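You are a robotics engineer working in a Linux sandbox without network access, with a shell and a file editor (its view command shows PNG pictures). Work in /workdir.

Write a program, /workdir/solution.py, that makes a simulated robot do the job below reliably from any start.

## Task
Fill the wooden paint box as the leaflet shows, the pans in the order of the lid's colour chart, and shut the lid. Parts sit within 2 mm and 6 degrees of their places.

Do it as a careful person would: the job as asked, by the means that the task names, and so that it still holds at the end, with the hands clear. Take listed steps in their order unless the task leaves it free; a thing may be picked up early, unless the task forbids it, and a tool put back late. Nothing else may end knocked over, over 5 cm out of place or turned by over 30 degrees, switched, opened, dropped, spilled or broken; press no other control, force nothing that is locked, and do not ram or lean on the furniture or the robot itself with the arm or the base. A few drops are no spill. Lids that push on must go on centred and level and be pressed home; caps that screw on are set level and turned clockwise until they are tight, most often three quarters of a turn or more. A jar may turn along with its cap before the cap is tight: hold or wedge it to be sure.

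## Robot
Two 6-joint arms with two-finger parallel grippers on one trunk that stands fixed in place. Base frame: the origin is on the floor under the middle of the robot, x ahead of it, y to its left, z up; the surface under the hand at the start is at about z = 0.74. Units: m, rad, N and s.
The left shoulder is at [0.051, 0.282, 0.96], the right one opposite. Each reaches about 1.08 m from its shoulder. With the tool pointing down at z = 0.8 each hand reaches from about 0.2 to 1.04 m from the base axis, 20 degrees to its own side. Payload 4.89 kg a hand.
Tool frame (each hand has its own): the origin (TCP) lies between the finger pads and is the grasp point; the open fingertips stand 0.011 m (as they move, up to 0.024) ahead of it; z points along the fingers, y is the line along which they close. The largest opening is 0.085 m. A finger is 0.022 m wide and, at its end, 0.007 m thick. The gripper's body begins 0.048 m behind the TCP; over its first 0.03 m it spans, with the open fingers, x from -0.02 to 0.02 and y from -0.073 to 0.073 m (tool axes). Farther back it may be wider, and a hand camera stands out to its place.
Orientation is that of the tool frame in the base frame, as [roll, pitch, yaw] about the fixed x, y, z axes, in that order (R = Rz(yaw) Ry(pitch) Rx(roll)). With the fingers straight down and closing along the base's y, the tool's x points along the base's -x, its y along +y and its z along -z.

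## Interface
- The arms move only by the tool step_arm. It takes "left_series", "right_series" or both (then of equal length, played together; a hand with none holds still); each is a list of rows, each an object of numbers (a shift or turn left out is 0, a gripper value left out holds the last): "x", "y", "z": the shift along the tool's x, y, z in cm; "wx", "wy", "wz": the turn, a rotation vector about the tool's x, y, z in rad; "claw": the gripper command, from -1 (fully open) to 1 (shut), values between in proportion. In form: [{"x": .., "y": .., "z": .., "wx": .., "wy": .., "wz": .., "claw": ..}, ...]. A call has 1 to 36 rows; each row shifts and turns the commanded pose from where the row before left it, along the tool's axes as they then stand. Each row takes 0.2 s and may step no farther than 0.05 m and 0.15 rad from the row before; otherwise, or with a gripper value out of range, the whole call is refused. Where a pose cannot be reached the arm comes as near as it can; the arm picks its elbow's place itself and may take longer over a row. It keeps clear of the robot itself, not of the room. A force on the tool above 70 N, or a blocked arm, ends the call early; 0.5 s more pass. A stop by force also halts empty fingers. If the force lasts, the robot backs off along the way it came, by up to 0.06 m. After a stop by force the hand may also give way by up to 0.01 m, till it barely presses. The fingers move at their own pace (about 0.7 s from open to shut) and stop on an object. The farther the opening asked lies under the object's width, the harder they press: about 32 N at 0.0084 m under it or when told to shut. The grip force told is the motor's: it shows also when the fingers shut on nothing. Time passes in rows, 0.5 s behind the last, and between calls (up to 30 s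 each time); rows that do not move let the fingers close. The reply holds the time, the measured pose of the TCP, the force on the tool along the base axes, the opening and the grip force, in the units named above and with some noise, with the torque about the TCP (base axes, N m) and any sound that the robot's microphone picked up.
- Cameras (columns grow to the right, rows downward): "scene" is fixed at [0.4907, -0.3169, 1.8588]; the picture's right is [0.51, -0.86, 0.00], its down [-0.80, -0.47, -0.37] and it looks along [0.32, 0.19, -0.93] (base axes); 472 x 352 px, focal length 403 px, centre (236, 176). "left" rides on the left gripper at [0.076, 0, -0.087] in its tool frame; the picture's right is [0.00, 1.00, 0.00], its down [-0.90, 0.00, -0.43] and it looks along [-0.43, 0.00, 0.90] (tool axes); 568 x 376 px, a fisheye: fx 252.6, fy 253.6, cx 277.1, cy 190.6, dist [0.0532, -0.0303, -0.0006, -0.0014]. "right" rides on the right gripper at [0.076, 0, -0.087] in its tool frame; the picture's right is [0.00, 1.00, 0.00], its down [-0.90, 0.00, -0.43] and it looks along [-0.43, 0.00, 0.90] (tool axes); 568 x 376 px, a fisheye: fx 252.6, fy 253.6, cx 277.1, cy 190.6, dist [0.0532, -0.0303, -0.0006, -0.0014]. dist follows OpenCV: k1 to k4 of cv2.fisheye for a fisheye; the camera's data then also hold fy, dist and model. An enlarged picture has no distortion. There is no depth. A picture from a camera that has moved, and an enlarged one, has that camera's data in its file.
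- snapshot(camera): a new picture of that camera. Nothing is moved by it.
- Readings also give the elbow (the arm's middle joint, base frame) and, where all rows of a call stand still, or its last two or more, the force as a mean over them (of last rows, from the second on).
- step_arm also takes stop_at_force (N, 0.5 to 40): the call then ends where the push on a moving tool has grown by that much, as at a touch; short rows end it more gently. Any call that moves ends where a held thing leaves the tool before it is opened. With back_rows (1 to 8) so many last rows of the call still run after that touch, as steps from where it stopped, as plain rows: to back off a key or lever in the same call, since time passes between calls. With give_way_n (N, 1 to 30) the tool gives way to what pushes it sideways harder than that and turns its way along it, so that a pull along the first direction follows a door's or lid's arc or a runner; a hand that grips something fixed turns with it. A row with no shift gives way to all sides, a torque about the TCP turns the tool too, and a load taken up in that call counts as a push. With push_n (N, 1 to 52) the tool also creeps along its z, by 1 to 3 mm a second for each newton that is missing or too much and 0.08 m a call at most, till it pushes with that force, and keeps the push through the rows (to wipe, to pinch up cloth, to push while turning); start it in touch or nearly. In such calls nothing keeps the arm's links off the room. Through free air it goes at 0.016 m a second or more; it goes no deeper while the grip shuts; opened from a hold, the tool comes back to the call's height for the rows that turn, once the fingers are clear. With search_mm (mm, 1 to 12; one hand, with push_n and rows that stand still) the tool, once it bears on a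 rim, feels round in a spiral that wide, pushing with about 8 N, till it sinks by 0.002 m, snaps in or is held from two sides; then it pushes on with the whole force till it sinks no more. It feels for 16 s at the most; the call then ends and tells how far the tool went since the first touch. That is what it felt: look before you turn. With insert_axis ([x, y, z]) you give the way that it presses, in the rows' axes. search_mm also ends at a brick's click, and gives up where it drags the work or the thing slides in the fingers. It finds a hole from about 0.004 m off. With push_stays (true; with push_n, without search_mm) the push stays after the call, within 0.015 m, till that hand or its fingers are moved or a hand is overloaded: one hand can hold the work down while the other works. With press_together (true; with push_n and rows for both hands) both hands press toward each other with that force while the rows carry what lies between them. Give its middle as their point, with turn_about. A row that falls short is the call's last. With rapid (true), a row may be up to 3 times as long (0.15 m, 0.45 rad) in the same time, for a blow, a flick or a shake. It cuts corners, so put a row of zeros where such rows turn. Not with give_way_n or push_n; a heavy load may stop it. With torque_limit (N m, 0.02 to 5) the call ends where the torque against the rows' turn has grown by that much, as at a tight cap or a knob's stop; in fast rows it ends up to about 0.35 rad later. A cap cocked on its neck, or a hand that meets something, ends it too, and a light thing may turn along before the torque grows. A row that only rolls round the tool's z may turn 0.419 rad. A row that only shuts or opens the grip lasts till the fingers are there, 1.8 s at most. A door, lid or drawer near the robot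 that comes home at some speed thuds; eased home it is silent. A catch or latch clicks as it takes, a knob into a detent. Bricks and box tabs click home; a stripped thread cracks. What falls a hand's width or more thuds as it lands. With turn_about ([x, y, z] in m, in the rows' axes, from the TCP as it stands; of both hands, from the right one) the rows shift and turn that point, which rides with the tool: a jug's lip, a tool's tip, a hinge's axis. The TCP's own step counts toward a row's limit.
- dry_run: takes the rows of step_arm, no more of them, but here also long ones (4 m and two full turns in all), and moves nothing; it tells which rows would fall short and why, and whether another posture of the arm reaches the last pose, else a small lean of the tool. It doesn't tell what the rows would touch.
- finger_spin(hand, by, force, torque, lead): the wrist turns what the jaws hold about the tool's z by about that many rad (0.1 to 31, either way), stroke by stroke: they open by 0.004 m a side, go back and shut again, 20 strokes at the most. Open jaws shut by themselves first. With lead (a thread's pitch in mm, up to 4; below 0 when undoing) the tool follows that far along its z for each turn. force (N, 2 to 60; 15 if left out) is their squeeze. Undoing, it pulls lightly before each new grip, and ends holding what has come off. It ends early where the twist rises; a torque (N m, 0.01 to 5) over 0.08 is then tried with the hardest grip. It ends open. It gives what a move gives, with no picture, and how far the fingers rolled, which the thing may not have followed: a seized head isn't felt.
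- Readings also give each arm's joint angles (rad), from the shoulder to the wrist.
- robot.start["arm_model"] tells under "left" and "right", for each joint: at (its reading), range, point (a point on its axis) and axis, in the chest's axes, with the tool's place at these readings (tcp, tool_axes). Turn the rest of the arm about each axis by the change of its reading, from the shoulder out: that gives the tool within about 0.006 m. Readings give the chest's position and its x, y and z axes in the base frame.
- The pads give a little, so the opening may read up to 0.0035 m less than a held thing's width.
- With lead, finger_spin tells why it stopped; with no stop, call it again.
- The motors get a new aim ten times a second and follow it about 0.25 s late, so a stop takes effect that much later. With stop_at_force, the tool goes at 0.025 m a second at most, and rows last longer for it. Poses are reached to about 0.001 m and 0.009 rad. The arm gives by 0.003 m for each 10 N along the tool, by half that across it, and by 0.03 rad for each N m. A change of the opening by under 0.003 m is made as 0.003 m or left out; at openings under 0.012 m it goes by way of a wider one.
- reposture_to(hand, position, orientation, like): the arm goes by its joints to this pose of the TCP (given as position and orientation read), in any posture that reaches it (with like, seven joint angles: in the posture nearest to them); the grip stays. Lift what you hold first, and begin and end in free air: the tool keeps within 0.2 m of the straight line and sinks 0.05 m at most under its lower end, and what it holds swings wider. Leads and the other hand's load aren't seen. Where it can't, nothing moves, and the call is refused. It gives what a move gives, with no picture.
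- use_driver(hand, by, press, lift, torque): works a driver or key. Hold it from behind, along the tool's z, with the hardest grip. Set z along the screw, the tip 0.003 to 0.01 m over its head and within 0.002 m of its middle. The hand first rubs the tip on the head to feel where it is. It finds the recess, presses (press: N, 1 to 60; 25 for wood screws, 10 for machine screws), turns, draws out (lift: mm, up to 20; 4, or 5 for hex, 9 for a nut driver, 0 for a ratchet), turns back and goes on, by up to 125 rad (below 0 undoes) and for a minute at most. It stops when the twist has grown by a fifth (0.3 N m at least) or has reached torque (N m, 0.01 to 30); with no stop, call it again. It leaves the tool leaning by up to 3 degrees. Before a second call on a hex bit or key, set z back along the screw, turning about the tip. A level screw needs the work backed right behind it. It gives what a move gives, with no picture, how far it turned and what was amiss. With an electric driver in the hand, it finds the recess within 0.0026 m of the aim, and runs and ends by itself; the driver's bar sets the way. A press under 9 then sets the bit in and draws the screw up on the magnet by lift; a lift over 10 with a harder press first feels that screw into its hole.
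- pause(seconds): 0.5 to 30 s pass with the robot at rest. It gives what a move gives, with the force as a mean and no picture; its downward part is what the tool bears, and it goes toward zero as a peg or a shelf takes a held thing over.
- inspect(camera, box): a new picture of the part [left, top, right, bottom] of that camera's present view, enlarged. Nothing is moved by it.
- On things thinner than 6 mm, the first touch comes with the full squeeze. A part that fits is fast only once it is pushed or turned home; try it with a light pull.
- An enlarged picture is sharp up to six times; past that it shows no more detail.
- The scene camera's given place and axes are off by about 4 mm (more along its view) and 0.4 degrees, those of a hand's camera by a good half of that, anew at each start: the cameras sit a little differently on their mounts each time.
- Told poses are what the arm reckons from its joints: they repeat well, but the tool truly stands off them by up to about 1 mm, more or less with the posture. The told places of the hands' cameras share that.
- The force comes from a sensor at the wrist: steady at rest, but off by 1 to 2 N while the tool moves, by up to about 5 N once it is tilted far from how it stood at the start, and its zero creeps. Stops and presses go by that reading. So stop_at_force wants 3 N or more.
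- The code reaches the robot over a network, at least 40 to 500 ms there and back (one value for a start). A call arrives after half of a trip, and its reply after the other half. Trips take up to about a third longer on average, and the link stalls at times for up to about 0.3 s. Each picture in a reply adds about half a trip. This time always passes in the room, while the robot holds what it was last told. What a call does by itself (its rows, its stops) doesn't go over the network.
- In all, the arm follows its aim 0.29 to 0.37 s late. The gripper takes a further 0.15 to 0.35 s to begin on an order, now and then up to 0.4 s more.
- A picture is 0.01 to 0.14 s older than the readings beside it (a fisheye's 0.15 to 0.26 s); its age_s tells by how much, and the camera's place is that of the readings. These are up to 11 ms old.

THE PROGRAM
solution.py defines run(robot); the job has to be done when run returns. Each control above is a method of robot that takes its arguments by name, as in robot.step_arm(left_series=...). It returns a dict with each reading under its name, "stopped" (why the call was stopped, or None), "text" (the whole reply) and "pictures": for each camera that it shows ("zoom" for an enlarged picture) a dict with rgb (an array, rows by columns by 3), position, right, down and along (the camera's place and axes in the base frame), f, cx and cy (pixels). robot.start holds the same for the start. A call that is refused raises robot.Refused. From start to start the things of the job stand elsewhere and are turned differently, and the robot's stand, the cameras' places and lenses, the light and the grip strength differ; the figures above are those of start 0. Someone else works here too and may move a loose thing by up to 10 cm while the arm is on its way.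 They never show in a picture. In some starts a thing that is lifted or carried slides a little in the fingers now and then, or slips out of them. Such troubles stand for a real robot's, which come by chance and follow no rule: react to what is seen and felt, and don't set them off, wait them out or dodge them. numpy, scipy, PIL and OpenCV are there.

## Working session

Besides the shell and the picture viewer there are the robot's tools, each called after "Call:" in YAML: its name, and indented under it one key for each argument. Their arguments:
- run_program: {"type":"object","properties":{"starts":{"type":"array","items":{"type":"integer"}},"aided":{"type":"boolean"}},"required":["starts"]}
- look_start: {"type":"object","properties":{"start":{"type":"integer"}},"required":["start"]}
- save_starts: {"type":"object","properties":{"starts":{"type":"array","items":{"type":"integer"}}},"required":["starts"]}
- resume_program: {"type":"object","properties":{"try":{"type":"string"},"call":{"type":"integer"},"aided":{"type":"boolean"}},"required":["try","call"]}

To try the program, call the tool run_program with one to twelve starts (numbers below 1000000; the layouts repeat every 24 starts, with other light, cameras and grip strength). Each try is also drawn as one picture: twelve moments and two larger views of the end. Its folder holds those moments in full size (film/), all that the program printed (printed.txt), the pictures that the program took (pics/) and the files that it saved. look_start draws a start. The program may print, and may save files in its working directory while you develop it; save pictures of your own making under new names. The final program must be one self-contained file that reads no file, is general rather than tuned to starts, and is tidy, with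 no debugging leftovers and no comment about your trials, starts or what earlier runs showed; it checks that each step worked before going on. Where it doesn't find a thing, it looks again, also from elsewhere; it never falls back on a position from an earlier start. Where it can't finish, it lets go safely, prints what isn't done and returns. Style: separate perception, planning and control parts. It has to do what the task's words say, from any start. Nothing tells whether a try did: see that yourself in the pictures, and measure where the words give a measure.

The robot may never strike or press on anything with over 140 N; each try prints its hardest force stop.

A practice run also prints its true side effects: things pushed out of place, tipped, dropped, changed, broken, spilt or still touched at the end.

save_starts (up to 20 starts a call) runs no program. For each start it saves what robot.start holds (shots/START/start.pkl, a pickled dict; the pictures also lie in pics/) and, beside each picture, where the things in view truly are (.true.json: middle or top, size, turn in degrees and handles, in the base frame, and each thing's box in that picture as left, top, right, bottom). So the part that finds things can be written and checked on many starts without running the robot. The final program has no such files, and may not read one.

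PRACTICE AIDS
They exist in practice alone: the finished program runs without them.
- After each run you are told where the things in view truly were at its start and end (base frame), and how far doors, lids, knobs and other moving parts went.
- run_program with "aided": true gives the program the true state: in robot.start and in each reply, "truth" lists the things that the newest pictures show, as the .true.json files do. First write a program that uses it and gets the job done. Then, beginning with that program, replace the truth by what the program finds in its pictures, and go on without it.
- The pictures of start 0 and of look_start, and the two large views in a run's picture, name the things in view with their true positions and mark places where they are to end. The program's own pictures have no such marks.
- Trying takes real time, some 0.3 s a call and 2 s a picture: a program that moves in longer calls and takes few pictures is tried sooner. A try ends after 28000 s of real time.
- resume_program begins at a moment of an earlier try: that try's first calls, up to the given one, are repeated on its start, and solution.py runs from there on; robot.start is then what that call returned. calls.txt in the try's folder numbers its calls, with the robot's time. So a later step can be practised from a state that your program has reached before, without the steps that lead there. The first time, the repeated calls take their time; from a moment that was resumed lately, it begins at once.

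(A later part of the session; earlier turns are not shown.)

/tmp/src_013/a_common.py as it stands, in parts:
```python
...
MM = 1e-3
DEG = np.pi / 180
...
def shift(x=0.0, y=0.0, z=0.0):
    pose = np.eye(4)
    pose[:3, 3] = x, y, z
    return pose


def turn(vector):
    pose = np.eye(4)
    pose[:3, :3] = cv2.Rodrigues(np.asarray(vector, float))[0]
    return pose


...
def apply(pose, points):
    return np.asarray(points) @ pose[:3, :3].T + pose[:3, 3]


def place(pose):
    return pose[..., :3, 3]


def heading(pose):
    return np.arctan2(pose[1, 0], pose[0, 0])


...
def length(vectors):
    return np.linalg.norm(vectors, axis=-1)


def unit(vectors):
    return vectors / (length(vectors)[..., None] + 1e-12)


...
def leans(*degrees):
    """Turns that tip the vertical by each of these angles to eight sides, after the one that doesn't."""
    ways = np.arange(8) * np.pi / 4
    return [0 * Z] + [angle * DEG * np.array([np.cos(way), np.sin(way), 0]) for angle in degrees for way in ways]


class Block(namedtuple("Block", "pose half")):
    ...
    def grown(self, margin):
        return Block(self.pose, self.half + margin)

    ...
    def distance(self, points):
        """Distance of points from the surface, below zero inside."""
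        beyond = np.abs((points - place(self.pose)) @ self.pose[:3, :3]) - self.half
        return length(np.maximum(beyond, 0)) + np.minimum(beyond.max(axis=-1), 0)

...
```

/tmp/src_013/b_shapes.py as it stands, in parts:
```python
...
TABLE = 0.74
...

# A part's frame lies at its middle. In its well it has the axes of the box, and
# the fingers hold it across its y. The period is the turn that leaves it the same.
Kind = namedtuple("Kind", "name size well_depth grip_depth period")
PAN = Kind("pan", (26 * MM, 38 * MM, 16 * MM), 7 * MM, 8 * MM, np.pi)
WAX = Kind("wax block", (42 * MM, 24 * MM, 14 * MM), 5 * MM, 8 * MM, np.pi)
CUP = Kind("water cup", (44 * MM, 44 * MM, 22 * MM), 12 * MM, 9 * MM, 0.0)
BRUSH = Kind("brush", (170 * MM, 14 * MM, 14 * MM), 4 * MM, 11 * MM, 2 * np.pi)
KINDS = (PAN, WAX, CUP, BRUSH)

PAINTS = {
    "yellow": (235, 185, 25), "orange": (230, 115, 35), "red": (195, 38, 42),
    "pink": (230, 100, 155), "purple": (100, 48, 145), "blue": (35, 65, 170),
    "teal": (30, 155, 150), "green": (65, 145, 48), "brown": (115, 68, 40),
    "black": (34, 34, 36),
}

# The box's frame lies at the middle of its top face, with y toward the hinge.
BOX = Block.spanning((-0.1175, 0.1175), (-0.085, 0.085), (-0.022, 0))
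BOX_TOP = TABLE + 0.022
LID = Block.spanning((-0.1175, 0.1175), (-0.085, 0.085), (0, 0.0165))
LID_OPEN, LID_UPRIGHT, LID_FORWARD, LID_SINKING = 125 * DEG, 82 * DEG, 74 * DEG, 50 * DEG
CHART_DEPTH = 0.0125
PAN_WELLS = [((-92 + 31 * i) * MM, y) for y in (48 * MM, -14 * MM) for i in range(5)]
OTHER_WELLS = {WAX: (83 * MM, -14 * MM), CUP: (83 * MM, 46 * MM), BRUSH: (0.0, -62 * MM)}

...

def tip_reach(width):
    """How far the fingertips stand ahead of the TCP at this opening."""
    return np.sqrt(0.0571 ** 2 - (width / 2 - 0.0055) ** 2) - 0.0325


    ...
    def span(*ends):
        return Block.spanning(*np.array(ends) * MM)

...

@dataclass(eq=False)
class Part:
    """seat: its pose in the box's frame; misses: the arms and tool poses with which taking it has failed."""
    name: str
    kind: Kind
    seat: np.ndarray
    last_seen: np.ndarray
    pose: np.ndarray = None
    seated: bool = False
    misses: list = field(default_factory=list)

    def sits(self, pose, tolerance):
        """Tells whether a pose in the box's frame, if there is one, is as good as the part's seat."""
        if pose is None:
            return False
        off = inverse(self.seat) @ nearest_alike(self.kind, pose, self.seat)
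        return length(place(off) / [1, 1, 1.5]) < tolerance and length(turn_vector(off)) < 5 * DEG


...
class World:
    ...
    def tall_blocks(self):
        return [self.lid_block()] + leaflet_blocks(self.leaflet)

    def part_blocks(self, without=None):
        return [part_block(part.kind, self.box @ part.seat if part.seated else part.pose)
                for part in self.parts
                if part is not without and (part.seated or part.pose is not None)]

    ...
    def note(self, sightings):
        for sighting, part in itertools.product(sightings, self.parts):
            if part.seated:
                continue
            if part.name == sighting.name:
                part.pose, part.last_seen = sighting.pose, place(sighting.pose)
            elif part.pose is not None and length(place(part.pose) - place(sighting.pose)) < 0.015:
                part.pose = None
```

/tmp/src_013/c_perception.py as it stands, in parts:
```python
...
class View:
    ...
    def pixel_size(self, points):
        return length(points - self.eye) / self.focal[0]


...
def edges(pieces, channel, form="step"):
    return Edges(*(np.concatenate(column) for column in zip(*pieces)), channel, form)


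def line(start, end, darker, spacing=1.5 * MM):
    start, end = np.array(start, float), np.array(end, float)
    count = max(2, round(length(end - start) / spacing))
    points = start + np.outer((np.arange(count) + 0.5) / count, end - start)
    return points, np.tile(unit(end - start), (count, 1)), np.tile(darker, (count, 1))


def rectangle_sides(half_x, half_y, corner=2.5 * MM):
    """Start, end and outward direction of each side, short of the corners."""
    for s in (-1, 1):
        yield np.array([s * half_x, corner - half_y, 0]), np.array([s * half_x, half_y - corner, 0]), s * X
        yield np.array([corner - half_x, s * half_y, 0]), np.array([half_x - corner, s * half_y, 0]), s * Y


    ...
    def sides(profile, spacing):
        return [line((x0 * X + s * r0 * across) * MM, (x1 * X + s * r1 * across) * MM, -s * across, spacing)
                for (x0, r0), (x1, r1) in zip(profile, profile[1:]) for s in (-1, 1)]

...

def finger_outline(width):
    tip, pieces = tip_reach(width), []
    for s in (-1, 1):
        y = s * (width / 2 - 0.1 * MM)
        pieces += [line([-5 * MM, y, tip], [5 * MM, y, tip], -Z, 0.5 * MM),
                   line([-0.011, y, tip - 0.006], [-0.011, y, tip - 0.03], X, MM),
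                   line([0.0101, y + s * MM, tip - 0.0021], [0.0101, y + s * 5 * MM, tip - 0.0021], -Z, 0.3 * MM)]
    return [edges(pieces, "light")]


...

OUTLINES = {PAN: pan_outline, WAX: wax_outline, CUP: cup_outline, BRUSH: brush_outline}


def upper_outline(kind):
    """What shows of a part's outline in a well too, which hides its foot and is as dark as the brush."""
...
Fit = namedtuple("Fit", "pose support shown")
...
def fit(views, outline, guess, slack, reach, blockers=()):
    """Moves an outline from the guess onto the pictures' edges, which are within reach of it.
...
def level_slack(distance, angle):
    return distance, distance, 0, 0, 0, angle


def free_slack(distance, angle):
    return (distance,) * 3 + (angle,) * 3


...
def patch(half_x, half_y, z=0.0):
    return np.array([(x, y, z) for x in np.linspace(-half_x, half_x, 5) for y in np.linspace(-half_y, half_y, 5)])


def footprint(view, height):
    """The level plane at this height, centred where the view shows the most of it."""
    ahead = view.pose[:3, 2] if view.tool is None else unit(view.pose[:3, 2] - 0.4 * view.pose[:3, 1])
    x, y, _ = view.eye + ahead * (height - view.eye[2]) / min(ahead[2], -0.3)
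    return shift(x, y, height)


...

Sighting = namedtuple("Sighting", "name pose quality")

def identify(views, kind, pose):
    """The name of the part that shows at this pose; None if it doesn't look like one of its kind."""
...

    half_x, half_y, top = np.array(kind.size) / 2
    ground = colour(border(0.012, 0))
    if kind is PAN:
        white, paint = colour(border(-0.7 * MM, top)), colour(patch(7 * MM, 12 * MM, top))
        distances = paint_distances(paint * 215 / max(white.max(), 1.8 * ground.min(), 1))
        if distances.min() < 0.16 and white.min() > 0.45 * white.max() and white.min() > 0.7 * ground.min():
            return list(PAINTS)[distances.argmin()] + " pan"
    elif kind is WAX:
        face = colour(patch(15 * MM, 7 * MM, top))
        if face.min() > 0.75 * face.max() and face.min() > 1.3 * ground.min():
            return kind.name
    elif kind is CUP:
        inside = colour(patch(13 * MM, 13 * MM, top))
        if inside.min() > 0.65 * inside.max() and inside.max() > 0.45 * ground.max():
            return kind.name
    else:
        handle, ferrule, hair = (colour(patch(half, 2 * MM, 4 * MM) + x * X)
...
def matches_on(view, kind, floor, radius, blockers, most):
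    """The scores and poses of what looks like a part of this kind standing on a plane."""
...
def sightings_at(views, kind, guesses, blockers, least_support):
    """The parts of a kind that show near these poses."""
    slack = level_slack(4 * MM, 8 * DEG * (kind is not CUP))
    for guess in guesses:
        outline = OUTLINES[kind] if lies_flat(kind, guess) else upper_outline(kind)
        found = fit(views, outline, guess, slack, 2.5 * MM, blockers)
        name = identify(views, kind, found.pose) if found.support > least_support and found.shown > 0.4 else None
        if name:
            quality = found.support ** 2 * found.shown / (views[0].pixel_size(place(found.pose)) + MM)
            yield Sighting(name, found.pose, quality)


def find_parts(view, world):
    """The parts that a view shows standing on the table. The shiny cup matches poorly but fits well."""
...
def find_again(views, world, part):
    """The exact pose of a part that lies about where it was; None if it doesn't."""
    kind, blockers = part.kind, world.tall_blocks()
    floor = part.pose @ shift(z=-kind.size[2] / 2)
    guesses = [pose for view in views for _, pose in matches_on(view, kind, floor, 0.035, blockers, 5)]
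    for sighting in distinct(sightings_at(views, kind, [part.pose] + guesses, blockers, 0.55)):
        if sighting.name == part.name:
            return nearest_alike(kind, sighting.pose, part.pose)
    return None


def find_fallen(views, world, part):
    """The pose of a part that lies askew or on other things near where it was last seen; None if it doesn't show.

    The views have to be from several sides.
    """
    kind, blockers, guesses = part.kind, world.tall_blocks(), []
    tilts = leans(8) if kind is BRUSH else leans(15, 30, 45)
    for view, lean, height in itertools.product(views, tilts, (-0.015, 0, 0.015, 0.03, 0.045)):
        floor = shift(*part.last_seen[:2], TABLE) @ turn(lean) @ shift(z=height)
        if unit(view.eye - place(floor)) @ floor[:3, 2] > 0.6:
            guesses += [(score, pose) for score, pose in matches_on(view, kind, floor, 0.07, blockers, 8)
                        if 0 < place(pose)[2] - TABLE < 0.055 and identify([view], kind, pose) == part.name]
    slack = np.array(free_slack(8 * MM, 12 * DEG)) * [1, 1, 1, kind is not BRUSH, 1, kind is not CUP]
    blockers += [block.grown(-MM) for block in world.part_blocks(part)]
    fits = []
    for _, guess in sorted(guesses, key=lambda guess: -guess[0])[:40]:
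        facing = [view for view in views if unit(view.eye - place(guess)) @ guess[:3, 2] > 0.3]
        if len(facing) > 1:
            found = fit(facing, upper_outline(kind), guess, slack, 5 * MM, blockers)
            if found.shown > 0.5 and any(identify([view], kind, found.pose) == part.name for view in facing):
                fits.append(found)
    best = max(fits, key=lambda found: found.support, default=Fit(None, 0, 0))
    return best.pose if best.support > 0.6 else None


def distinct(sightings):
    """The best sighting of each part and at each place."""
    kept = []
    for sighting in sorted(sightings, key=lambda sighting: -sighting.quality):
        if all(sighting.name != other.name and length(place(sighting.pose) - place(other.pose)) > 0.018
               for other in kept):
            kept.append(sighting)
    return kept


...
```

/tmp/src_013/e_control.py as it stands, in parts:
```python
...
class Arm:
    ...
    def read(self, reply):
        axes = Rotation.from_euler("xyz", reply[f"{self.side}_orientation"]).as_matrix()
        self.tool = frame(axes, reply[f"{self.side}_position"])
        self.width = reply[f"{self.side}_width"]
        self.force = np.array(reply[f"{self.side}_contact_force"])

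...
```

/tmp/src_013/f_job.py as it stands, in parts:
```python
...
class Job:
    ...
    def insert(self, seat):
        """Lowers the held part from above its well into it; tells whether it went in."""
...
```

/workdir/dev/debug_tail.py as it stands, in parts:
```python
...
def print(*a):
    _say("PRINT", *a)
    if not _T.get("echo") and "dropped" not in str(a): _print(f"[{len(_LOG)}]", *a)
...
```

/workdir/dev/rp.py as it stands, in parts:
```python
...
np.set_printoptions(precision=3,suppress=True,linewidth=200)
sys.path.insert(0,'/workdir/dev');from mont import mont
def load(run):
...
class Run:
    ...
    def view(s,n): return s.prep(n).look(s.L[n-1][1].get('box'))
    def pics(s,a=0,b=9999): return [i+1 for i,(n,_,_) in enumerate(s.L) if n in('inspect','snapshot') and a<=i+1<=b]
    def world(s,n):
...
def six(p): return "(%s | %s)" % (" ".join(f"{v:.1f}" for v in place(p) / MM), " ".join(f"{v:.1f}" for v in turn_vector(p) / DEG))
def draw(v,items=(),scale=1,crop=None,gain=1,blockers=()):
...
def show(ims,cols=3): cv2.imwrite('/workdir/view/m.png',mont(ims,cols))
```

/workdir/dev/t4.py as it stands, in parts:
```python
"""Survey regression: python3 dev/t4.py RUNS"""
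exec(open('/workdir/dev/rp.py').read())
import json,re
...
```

```bash
cd /workdir && cat > /tmp/e.py <<'E'
import sys;sys.path.insert(0,'/workdir/dev');from ed import Ed
with Ed('src/b_shapes.py') as e:
    e.span("# A part's frame lies at its middle.","PAINTS = {",'''# A part's frame lies at its middle. In its well it has the axes of the box, and
# the fingers hold it across its y. The period is the turn that leaves it the same.
Kind = namedtuple("Kind", "name size well_depth grip_depth period righted", defaults=[None])
PAN = Kind("pan", (26 * MM, 38 * MM, 16 * MM), 7 * MM, 8 * MM, np.pi)
WAX = Kind("wax block", (42 * MM, 24 * MM, 14 * MM), 5 * MM, 8 * MM, np.pi)
CUP = Kind("water cup", (44 * MM, 44 * MM, 22 * MM), 12 * MM, 9 * MM, 0.0)
BRUSH = Kind("brush", (170 * MM, 14 * MM, 14 * MM), 4 * MM, 11 * MM, 2 * np.pi)
KINDS = (PAN, WAX, CUP, BRUSH)


def tipped(kind, *axes):
    """A part that has tipped over counts as a kind of its own, which is righted by turning its x up."""
    return kind._replace(size=tuple(kind.size[axis] for axis in axes), period=np.pi, righted=kind)


def righted_frame(kind):
    """The frame that a tipped part has once it is righted, within the one that it has now."""
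    return turn(np.pi / 2 * Y) @ turn(np.pi / 2 * Z * (kind.size[1] != kind.righted.size[1]))


TIPPED = {PAN: [tipped(PAN, 2, 1, 0), tipped(PAN, 2, 0, 1), tipped(tipped(PAN, 2, 1, 0), 2, 1, 0)],
          WAX: [tipped(WAX, 2, 0, 1), tipped(WAX, 2, 1, 0)], CUP: [], BRUSH: []}

''')
    e.span("@dataclass(eq=False)\nclass Part:","    def sits(",'''@dataclass(eq=False)
class Part:
    """seat: its pose in the box's frame; misses: the arms and tool poses with which taking it has failed."""
    name: str
    kind: Kind
    seat: np.ndarray
    last_seen: np.ndarray
    pose: np.ndarray = None
    seated: bool = False
    misses: list = field(default_factory=list)

    def ways_to_lie(self):
        """Its kind when it stands upright, and those when it has tipped over."""
        upright = next(kind for kind in KINDS if kind.name == self.kind.name)
        return [upright] + TIPPED[upright]

''')
    e.rep("""        if pose is None:
            return False
        off =""","""        if pose is None or self.kind.righted:
            return False
        off =""")
    e.rep("""                part.pose, part.last_seen = sighting.pose, place(sighting.pose)""",
          """                part.kind, part.pose, part.last_seen = sighting.kind, sighting.pose, place(sighting.pose)""")
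    e.rep('''def tip_reach(width):''','''def settled(kind, pose):
    """The pose made level if it nearly is, and then set on the table or the box if it nearly stands there."""
    if pose[2, 2] < np.cos(1.5 * DEG if kind is BRUSH else 4 * DEG):
        return pose
    x, y, z = place(pose)
    heights = np.array([TABLE, BOX_TOP]) + kind.size[2] / 2
    return shift(x, y, min(heights[np.abs(heights - z) < 3 * MM], default=z)) @ turn(heading(pose) * Z)


def tip_reach(width):''')
with Ed('src/c_perception.py') as e:
    e.rep('''def finger_outline(width):''','''def face_outline(kind, eye):
    """The white face that a tipped part turns up."""
    half_x, half_y, top = np.array(kind.size) / 2
    return [edges([line(a + top * Z, b + top * Z, out) for a, b, out in rectangle_sides(half_x, half_y)], "white")]


def finger_outline(width):''')
    e.rep('''BRUSH: brush_outline}
''','''BRUSH: brush_outline}
OUTLINES.update({kind: functools.partial(face_outline, kind) for kinds in TIPPED.values() for kind in kinds})
''')
    e.rep('"name pose quality"','"name kind pose quality"')
    e.rep("    elif kind is WAX:\n        face = colour(patch(15 * MM, 7 * MM, top))","    elif kind is WAX or kind.righted:\n        face = colour(patch(0.7 * half_x, 0.6 * half_y, top))")
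    e.rep("yield Sighting(name, found.pose, quality)","yield Sighting(name, kind, found.pose, quality)")
    e.rep("        if sighting.name == part.name:\n            return nearest_alike","        if sighting.name in (part.name, kind.name):\n            return nearest_alike")
    e.span("def find_fallen(","def distinct(",'''def guesses_for(view, world, part, kind, floor, radius):
    """The scores and poses of what may be the part, lying in this way on a plane, away from the known parts."""
    others = world.part_blocks(part)
    return [(score, pose) for score, pose in matches_on(view, kind, floor, radius, world.tall_blocks(), 12)
            if 0 < place(pose)[2] - TABLE < 0.055 and all(block.distance(place(pose)) > 0 for block in others)
            and identify([view], kind, pose) in (part.name, kind.name)]


def likely_places(view, world, part):
    """Places at which a view may show the part, tipped over or lying on the box."""
    found = []
    for kind, height in itertools.product(part.ways_to_lie(), (TABLE, BOX_TOP)):
        guesses = guesses_for(view, world, part, kind, footprint(view, height), 0.2)
        found += [Sighting(None, kind, pose, score) for score, pose in guesses if score > 0.79]
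    return [place(sighting.pose) for sighting in distinct(found)]


def fit_fallen(views, world, part, kind, near):
    """The best fit of the part, lying in this way but askew or on other things, in views from several sides."""
    guesses, fits = [], []
    tilts = leans(8) if kind is BRUSH else leans(15, 30, 45)
    for view, lean, height in itertools.product(views, tilts, (-0.015, 0, 0.015, 0.03, 0.045)):
        floor = shift(*near[:2], TABLE) @ turn(lean) @ shift(z=height)
        if unit(view.eye - place(floor)) @ floor[:3, 2] > 0.6:
            guesses += guesses_for(view, world, part, kind, floor, 0.07)
    slack = np.array(free_slack(8 * MM, 12 * DEG)) * [1, 1, 1, kind is not BRUSH, 1, kind is not CUP]
    blockers = world.tall_blocks() + [block.grown(-MM) for block in world.part_blocks(part)]
    for _, guess in sorted(guesses, key=lambda guess: -guess[0])[:40]:
        facing = [view for view in views if unit(view.eye - place(guess)) @ guess[:3, 2] > 0.3]
        if len(facing) > 1:
            found = fit(facing, upper_outline(kind), guess, slack, 5 * MM, blockers)
            if found.shown > 0.5 and {identify([view], kind, found.pose) for view in facing} & {part.name, kind.name}:
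                fits.append(found)
    return max(fits, key=lambda found: found.support, default=Fit(None, 0, 0))


def paint_toward_x(views, kind, pose):
    """The pose of a tipped part, turned so that of its two broad sides the less white one is toward x."""
    def whiteness(turned):
        side = turned @ shift(kind.size[0] / 2) @ turn(np.pi / 2 * Y)
        view = max(views, key=lambda view: unit(view.eye - place(side)) @ side[:3, 2])
        colour = view.colour(apply(side @ shift(-0.2 * kind.size[2]), patch(4 * MM, 8 * MM)))
        return colour.min() ** 2 / (colour.max() + 1)

    return min((pose, pose @ turn(np.pi * Z)), key=whiteness)


def find_fallen(views, world, part, near):
    """A sighting of the part near a place, however it lies; None if it doesn't show."""
    best = None
    for kind in part.ways_to_lie():
        found = fit_fallen(views, world, part, kind, near)
        if found.support > (best.quality if best else 0.6):
            pose = paint_toward_x(views, kind, found.pose) if kind.righted else found.pose
            best = Sighting(part.name, kind, settled(kind, pose), found.support)
        if found.support > 0.88:
            break
    return best


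''')
E
python3 /tmp/e.py && cat > dev/t6.py <<'E'
"""find_fallen on the three views after each DROP."""
exec(open('/workdir/dev/rp.py').read())
import re
ims=[]
_ff=fit_fallen
def fit_fallen(*a):
    t=time.time();r=_ff(*a);print('   ',np.array(a[3].size)/MM,f'{r.support:.2f} {r.shown:.2f}',r.pose is not None and (place(r.pose)/MM).round(1),r.pose is not None and round(np.arccos(r.pose[2,2])/DEG),f'{time.time()-t:.1f}s');return r
for arg in sys.argv[1:]:
    name,n=arg.split(':');n=int(n);R=Run(name);W=R.world(n)
    l=[l for l in R.trace if 'DROP' in l and int(l[1:].split()[0])<n][-1];print(l)
    p=[p for p in W.parts if 'DROP '+p.name in l][0]
    l=[l for l in R.trace if 'SEARCH' in l and int(l[1:].split()[0])<n][-1];near=np.array(l.split('[')[-1][:-1].split(),float)
    V=[R.view(k) for k in R.pics(0,n) if R.L[k-1][0]=='snapshot'][-3:]
    for v in V: print('  parts',[(s.name,(place(s.pose)/MM).round().tolist()) for s in find_parts(v,W) if length(place(s.pose)-near)<.13],'likely',likely_places(v,W,p))
    s=find_fallen(V,W,p,near)
    if s:
        print('  ->',np.array(s.kind.size)/MM,six(s.pose))
        for v in V: ims.append(draw(v,[(upper_outline(s.kind),s.pose),(lambda e:[edges([line([0,0,s.kind.size[2]/2],[.02,0,s.kind.size[2]/2],Y)],'white')],s.pose)],3,(place(s.pose),400,240)))
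show(ims,3)
E
export OMP_NUM_THREADS=1 OPENBLAS_NUM_THREADS=1; python3 dev/t6.py 013_start16:63 013_start17:46 013_start2:178 013_start20:106 013_start8:70
```

```text
[56 126s] DROP orange pan from [-92. -69.  54.] to (array([ -98., -147.,  -14.]), 'abs', [0.815, -0.018, 0.748], 'yaw', -49.0, 'tilt', 180)
  parts [('pink pan', [747.0, 62.0, 748.0]), ('wax block', [818.0, -21.0, 747.0])] likely [array([ 0.814, -0.019,  0.748])]
  parts [('pink pan', [748.0, 63.0, 748.0]), ('wax block', [817.0, -18.0, 747.0])] likely [array([ 0.815, -0.019,  0.748])]
  parts [('pink pan', [748.0, 63.0, 748.0]), ('wax block', [817.0, -19.0, 747.0])] likely [array([ 0.816, -0.017,  0.748])]
    [26. 38. 16.] 0.00 0.00 False False 12.6s
    [16. 38. 26.] 0.62 1.00 [810.5 -13.8 740.3] 8 8.4s
    [16. 26. 38.] 0.67 1.00 [808.2 -23.3 735.9] 10 6.7s
    [26. 38. 16.] 1.00 1.00 [814.9 -18.9 745.7] 1 9.6s
  -> [26. 38. 16.] (814.9 -18.9 748.0 | 0.0 0.0 130.5)
[39 90s] DROP yellow pan from [-92.  48.  54.] to (array([-176.,   45.,   -9.]), 'abs', [0.69, -0.138, 0.753], 'yaw', -167.0, 'tilt', 90)
  parts [('water cup', [691.0, -213.0, 751.0])] likely [array([ 0.69 , -0.138,  0.753])]
  parts [('water cup', [691.0, -212.0, 751.0])] likely [array([ 0.691, -0.137,  0.753])]
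  parts [('water cup', [691.0, -213.0, 751.0])] likely [array([ 0.69 , -0.137,  0.753])]
    [26. 38. 16.] 0.00 0.00 False False 9.7s
    [16. 38. 26.] 1.00 1.00 [ 690.7 -137.5  751.6] 1 7.6s
  -> [16. 38. 26.] (690.7 -137.5 753.0 | 0.0 0.0 23.9)
[171 426s] DROP purple pan from [15. 29. 55.] to (array([48., 57.,  8.]), 'abs', [0.942, -0.077, 0.77], 'yaw', -113.0, 'tilt', 180)
  parts [] likely [array([ 0.94 , -0.078,  0.77 ])]
  parts [] likely [array([ 0.943, -0.077,  0.77 ])]
  parts [] likely [array([ 0.942, -0.076,  0.77 ])]
    [26. 38. 16.] 0.00 0.00 False False 9.3s
    [16. 38. 26.] 0.74 1.00 [942.5 -68.9 773.2] 57 9.6s
    [16. 26. 38.] 0.67 1.00 [953.9 -81.4 757.5] 4 7.7s
    [26. 38. 16.] 1.00 1.00 [942.4 -76.9 768.5] 1 9.6s
  -> [26. 38. 16.] (942.4 -76.9 770.0 | -0.0 -0.0 -113.4)
[99 286s] DROP orange pan from [-63.  48.  54.] to (array([-58.,  48.,   6.]), 'abs', [0.858, 0.037, 0.768], 'yaw', 105.0, 'tilt', 90)
  parts [] likely [array([0.857, 0.032, 0.775])]
  parts [] likely [array([0.86 , 0.037, 0.775])]
  parts [] likely [array([0.853, 0.036, 0.775])]
    [26. 38. 16.] 0.00 0.00 False False 9.4s
    [16. 38. 26.] 1.00 1.00 [857.9  37.5 767.9] 5 7.4s
  -> [16. 38. 26.] (857.9 37.5 767.9 | 5.0 0.0 90.2)
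[63 141s] DROP orange pan from [-105.   -8.   54.] to (array([-135.,   -7.,   -3.]), 'abs', [0.714, -0.114, 0.759], 'yaw', -119.0, 'tilt', 90)
  parts [('purple pan', [648.0, -71.0, 748.0])] likely [array([ 0.714, -0.114,  0.759])]
  parts [('purple pan', [647.0, -70.0, 748.0])] likely [array([ 0.714, -0.114,  0.759])]
  parts [('purple pan', [646.0, -70.0, 748.0])] likely [array([ 0.713, -0.113,  0.759])]
    [26. 38. 16.] 0.00 0.00 False False 9.7s
    [16. 38. 26.] 0.75 1.00 [ 715.3 -109.5  762.4] 7 7.8s
    [16. 26. 38.] 1.00 1.00 [ 713.3 -113.5  757.6] 1 7.3s
  -> [16. 26. 38.] (713.3 -113.5 759.0 | 0.0 0.0 -28.7)
```

View /workdir/view/m.png

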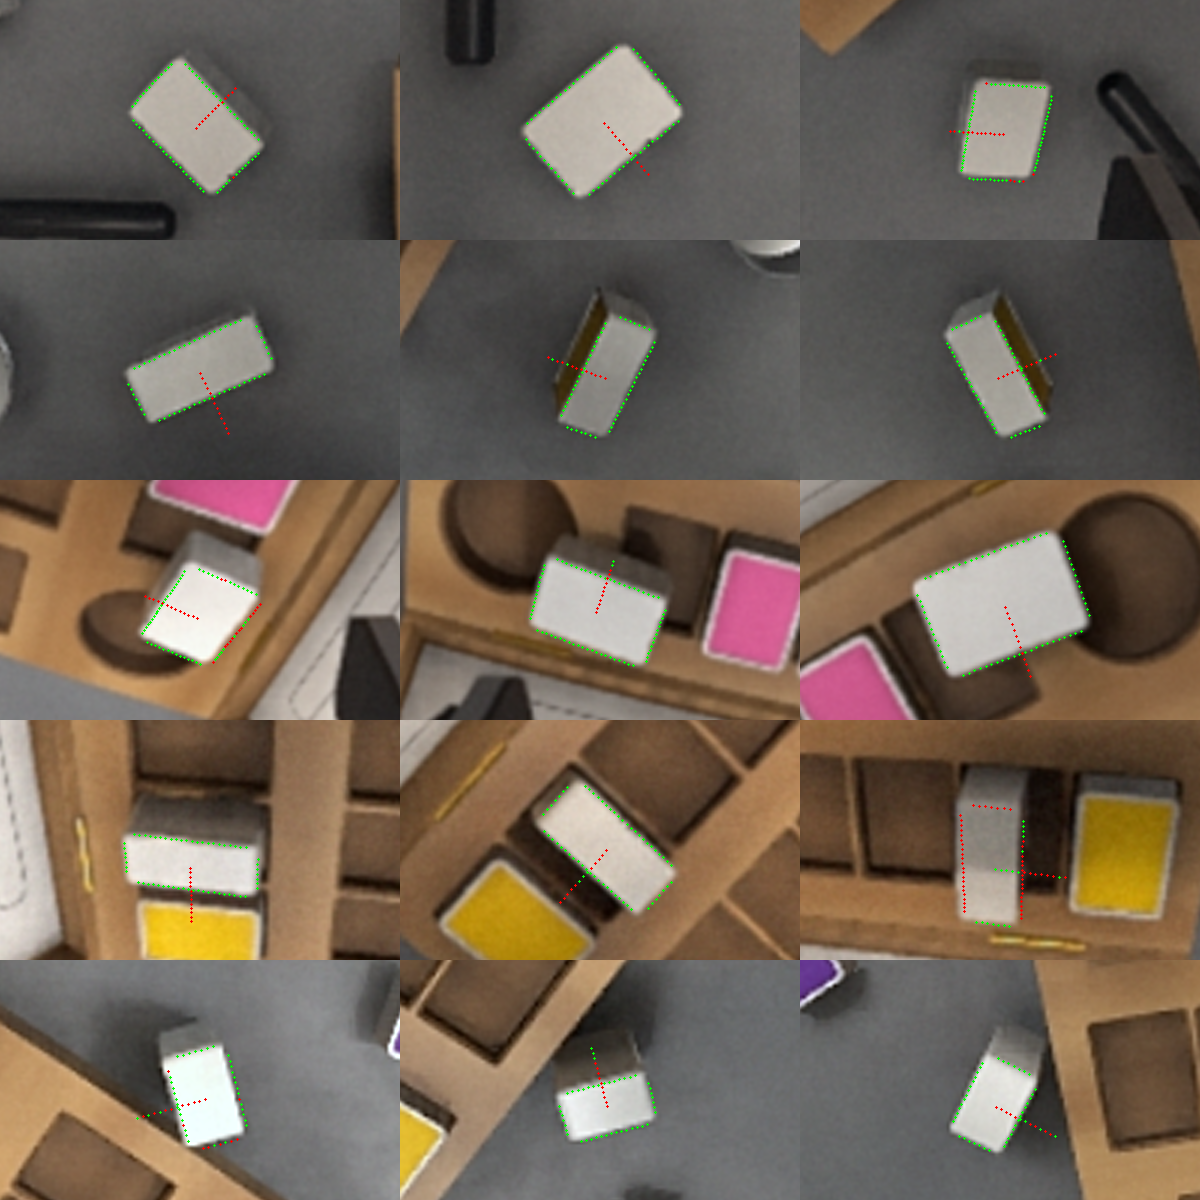

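```bash
cd /workdir && export OMP_NUM_THREADS=1 OPENBLAS_NUM_THREADS=1; cat > /tmp/a.py <<'E'
exec(open('/workdir/dev/rp.py').read())
PF=TIPPED[PAN][2]
def rep(v,W):
    floor=footprint(v,TABLE)
    for sc,g in matches_on(v,WAX,floor,min(0.3, 1.1 * (v.eye[2] - TABLE)),W.blockers(),8):
        if sc>.79:
            f=fit([v],wax_outline,g,level_slack(4*MM,8*DEG),2.5*MM,W.blockers())
            if f.support>.45 and f.shown>.4 and identify([v],WAX,f.pose):
                h=fit([v],OUTLINES[PF],g@shift(z=MM)@turn(np.pi/2*Z),level_slack(4*MM,8*DEG),2.5*MM,W.blockers())
                print(f'   {sc:.2f} wax {f.support:.2f} pan {h.support:.2f} px {v.pixel_size(place(g))/MM:.1f}',v.colour(apply(f.pose,patch(.01,.005,.007))).round())
R=Run('013_start16');W=R.world(63)
for k in R.pics(58,75): rep(R.view(k),W)
for name in ['013_start16','013_start17','013_start2','012_start7','012_start10']:
    R=Run(name);W=R.world(40);print(name)
    for k in R.pics(0,31):
        if R.L[k-1][0]=='snapshot': rep(R.view(k),W)
E
python3 /tmp/a.py
```

```text
   0.92 wax 0.55 pan 1.00 px 1.0 [182. 175. 164.]
   0.82 wax 0.57 pan 0.84 px 1.3 [235. 230. 218.]
   0.92 wax 0.75 pan 1.00 px 0.9 [194. 185. 175.]
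   0.98 wax 0.95 pan 1.00 px 1.4 [214. 209. 198.]
   0.92 wax 0.76 pan 1.00 px 1.1 [174. 168. 158.]
   0.99 wax 0.67 pan 1.00 px 1.4 [207. 200. 187.]
   0.98 wax 0.67 pan 1.00 px 1.1 [239. 231. 219.]
013_start16
   0.97 wax 0.67 pan 1.00 px 1.5 [222. 215. 204.]
   0.99 wax 1.00 pan 1.00 px 1.3 [207. 201. 190.]
   0.99 wax 0.55 pan 1.00 px 1.6 [221. 216. 206.]
   0.98 wax 0.67 pan 1.00 px 1.7 [237. 230. 217.]
   0.81 wax 0.68 pan 0.82 px 1.4 [259. 254. 247.]
013_start17
   0.98 wax 0.88 pan 1.00 px 1.5 [176. 170. 155.]
   0.98 wax 0.67 pan 1.00 px 1.8 [248. 249. 241.]
   0.87 wax 0.71 pan 0.78 px 1.3 [248. 254. 262.]
   0.98 wax 1.00 pan 1.00 px 1.4 [247. 246. 238.]
013_start2
   0.98 wax 1.00 pan 1.00 px 1.8 [167. 160. 149.]
   0.98 wax 1.00 pan 1.00 px 1.5 [141. 134. 124.]
012_start7
   0.98 wax 0.87 pan 1.00 px 1.6 [199. 192. 176.]
   0.98 wax 0.61 pan 1.00 px 1.8 [186. 177. 161.]
   0.99 wax 0.50 pan 1.00 px 1.6 [228. 226. 220.]
   0.99 wax 0.50 pan 1.00 px 1.4 [223. 221. 216.]
   0.99 wax 1.00 pan 1.00 px 1.2 [215. 213. 206.]
   0.99 wax 0.83 pan 1.00 px 1.5 [223. 221. 215.]
012_start10
   0.98 wax 0.54 pan 1.00 px 1.5 [213. 204. 189.]
   0.99 wax 0.97 pan 1.00 px 1.4 [236. 242. 237.]
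```

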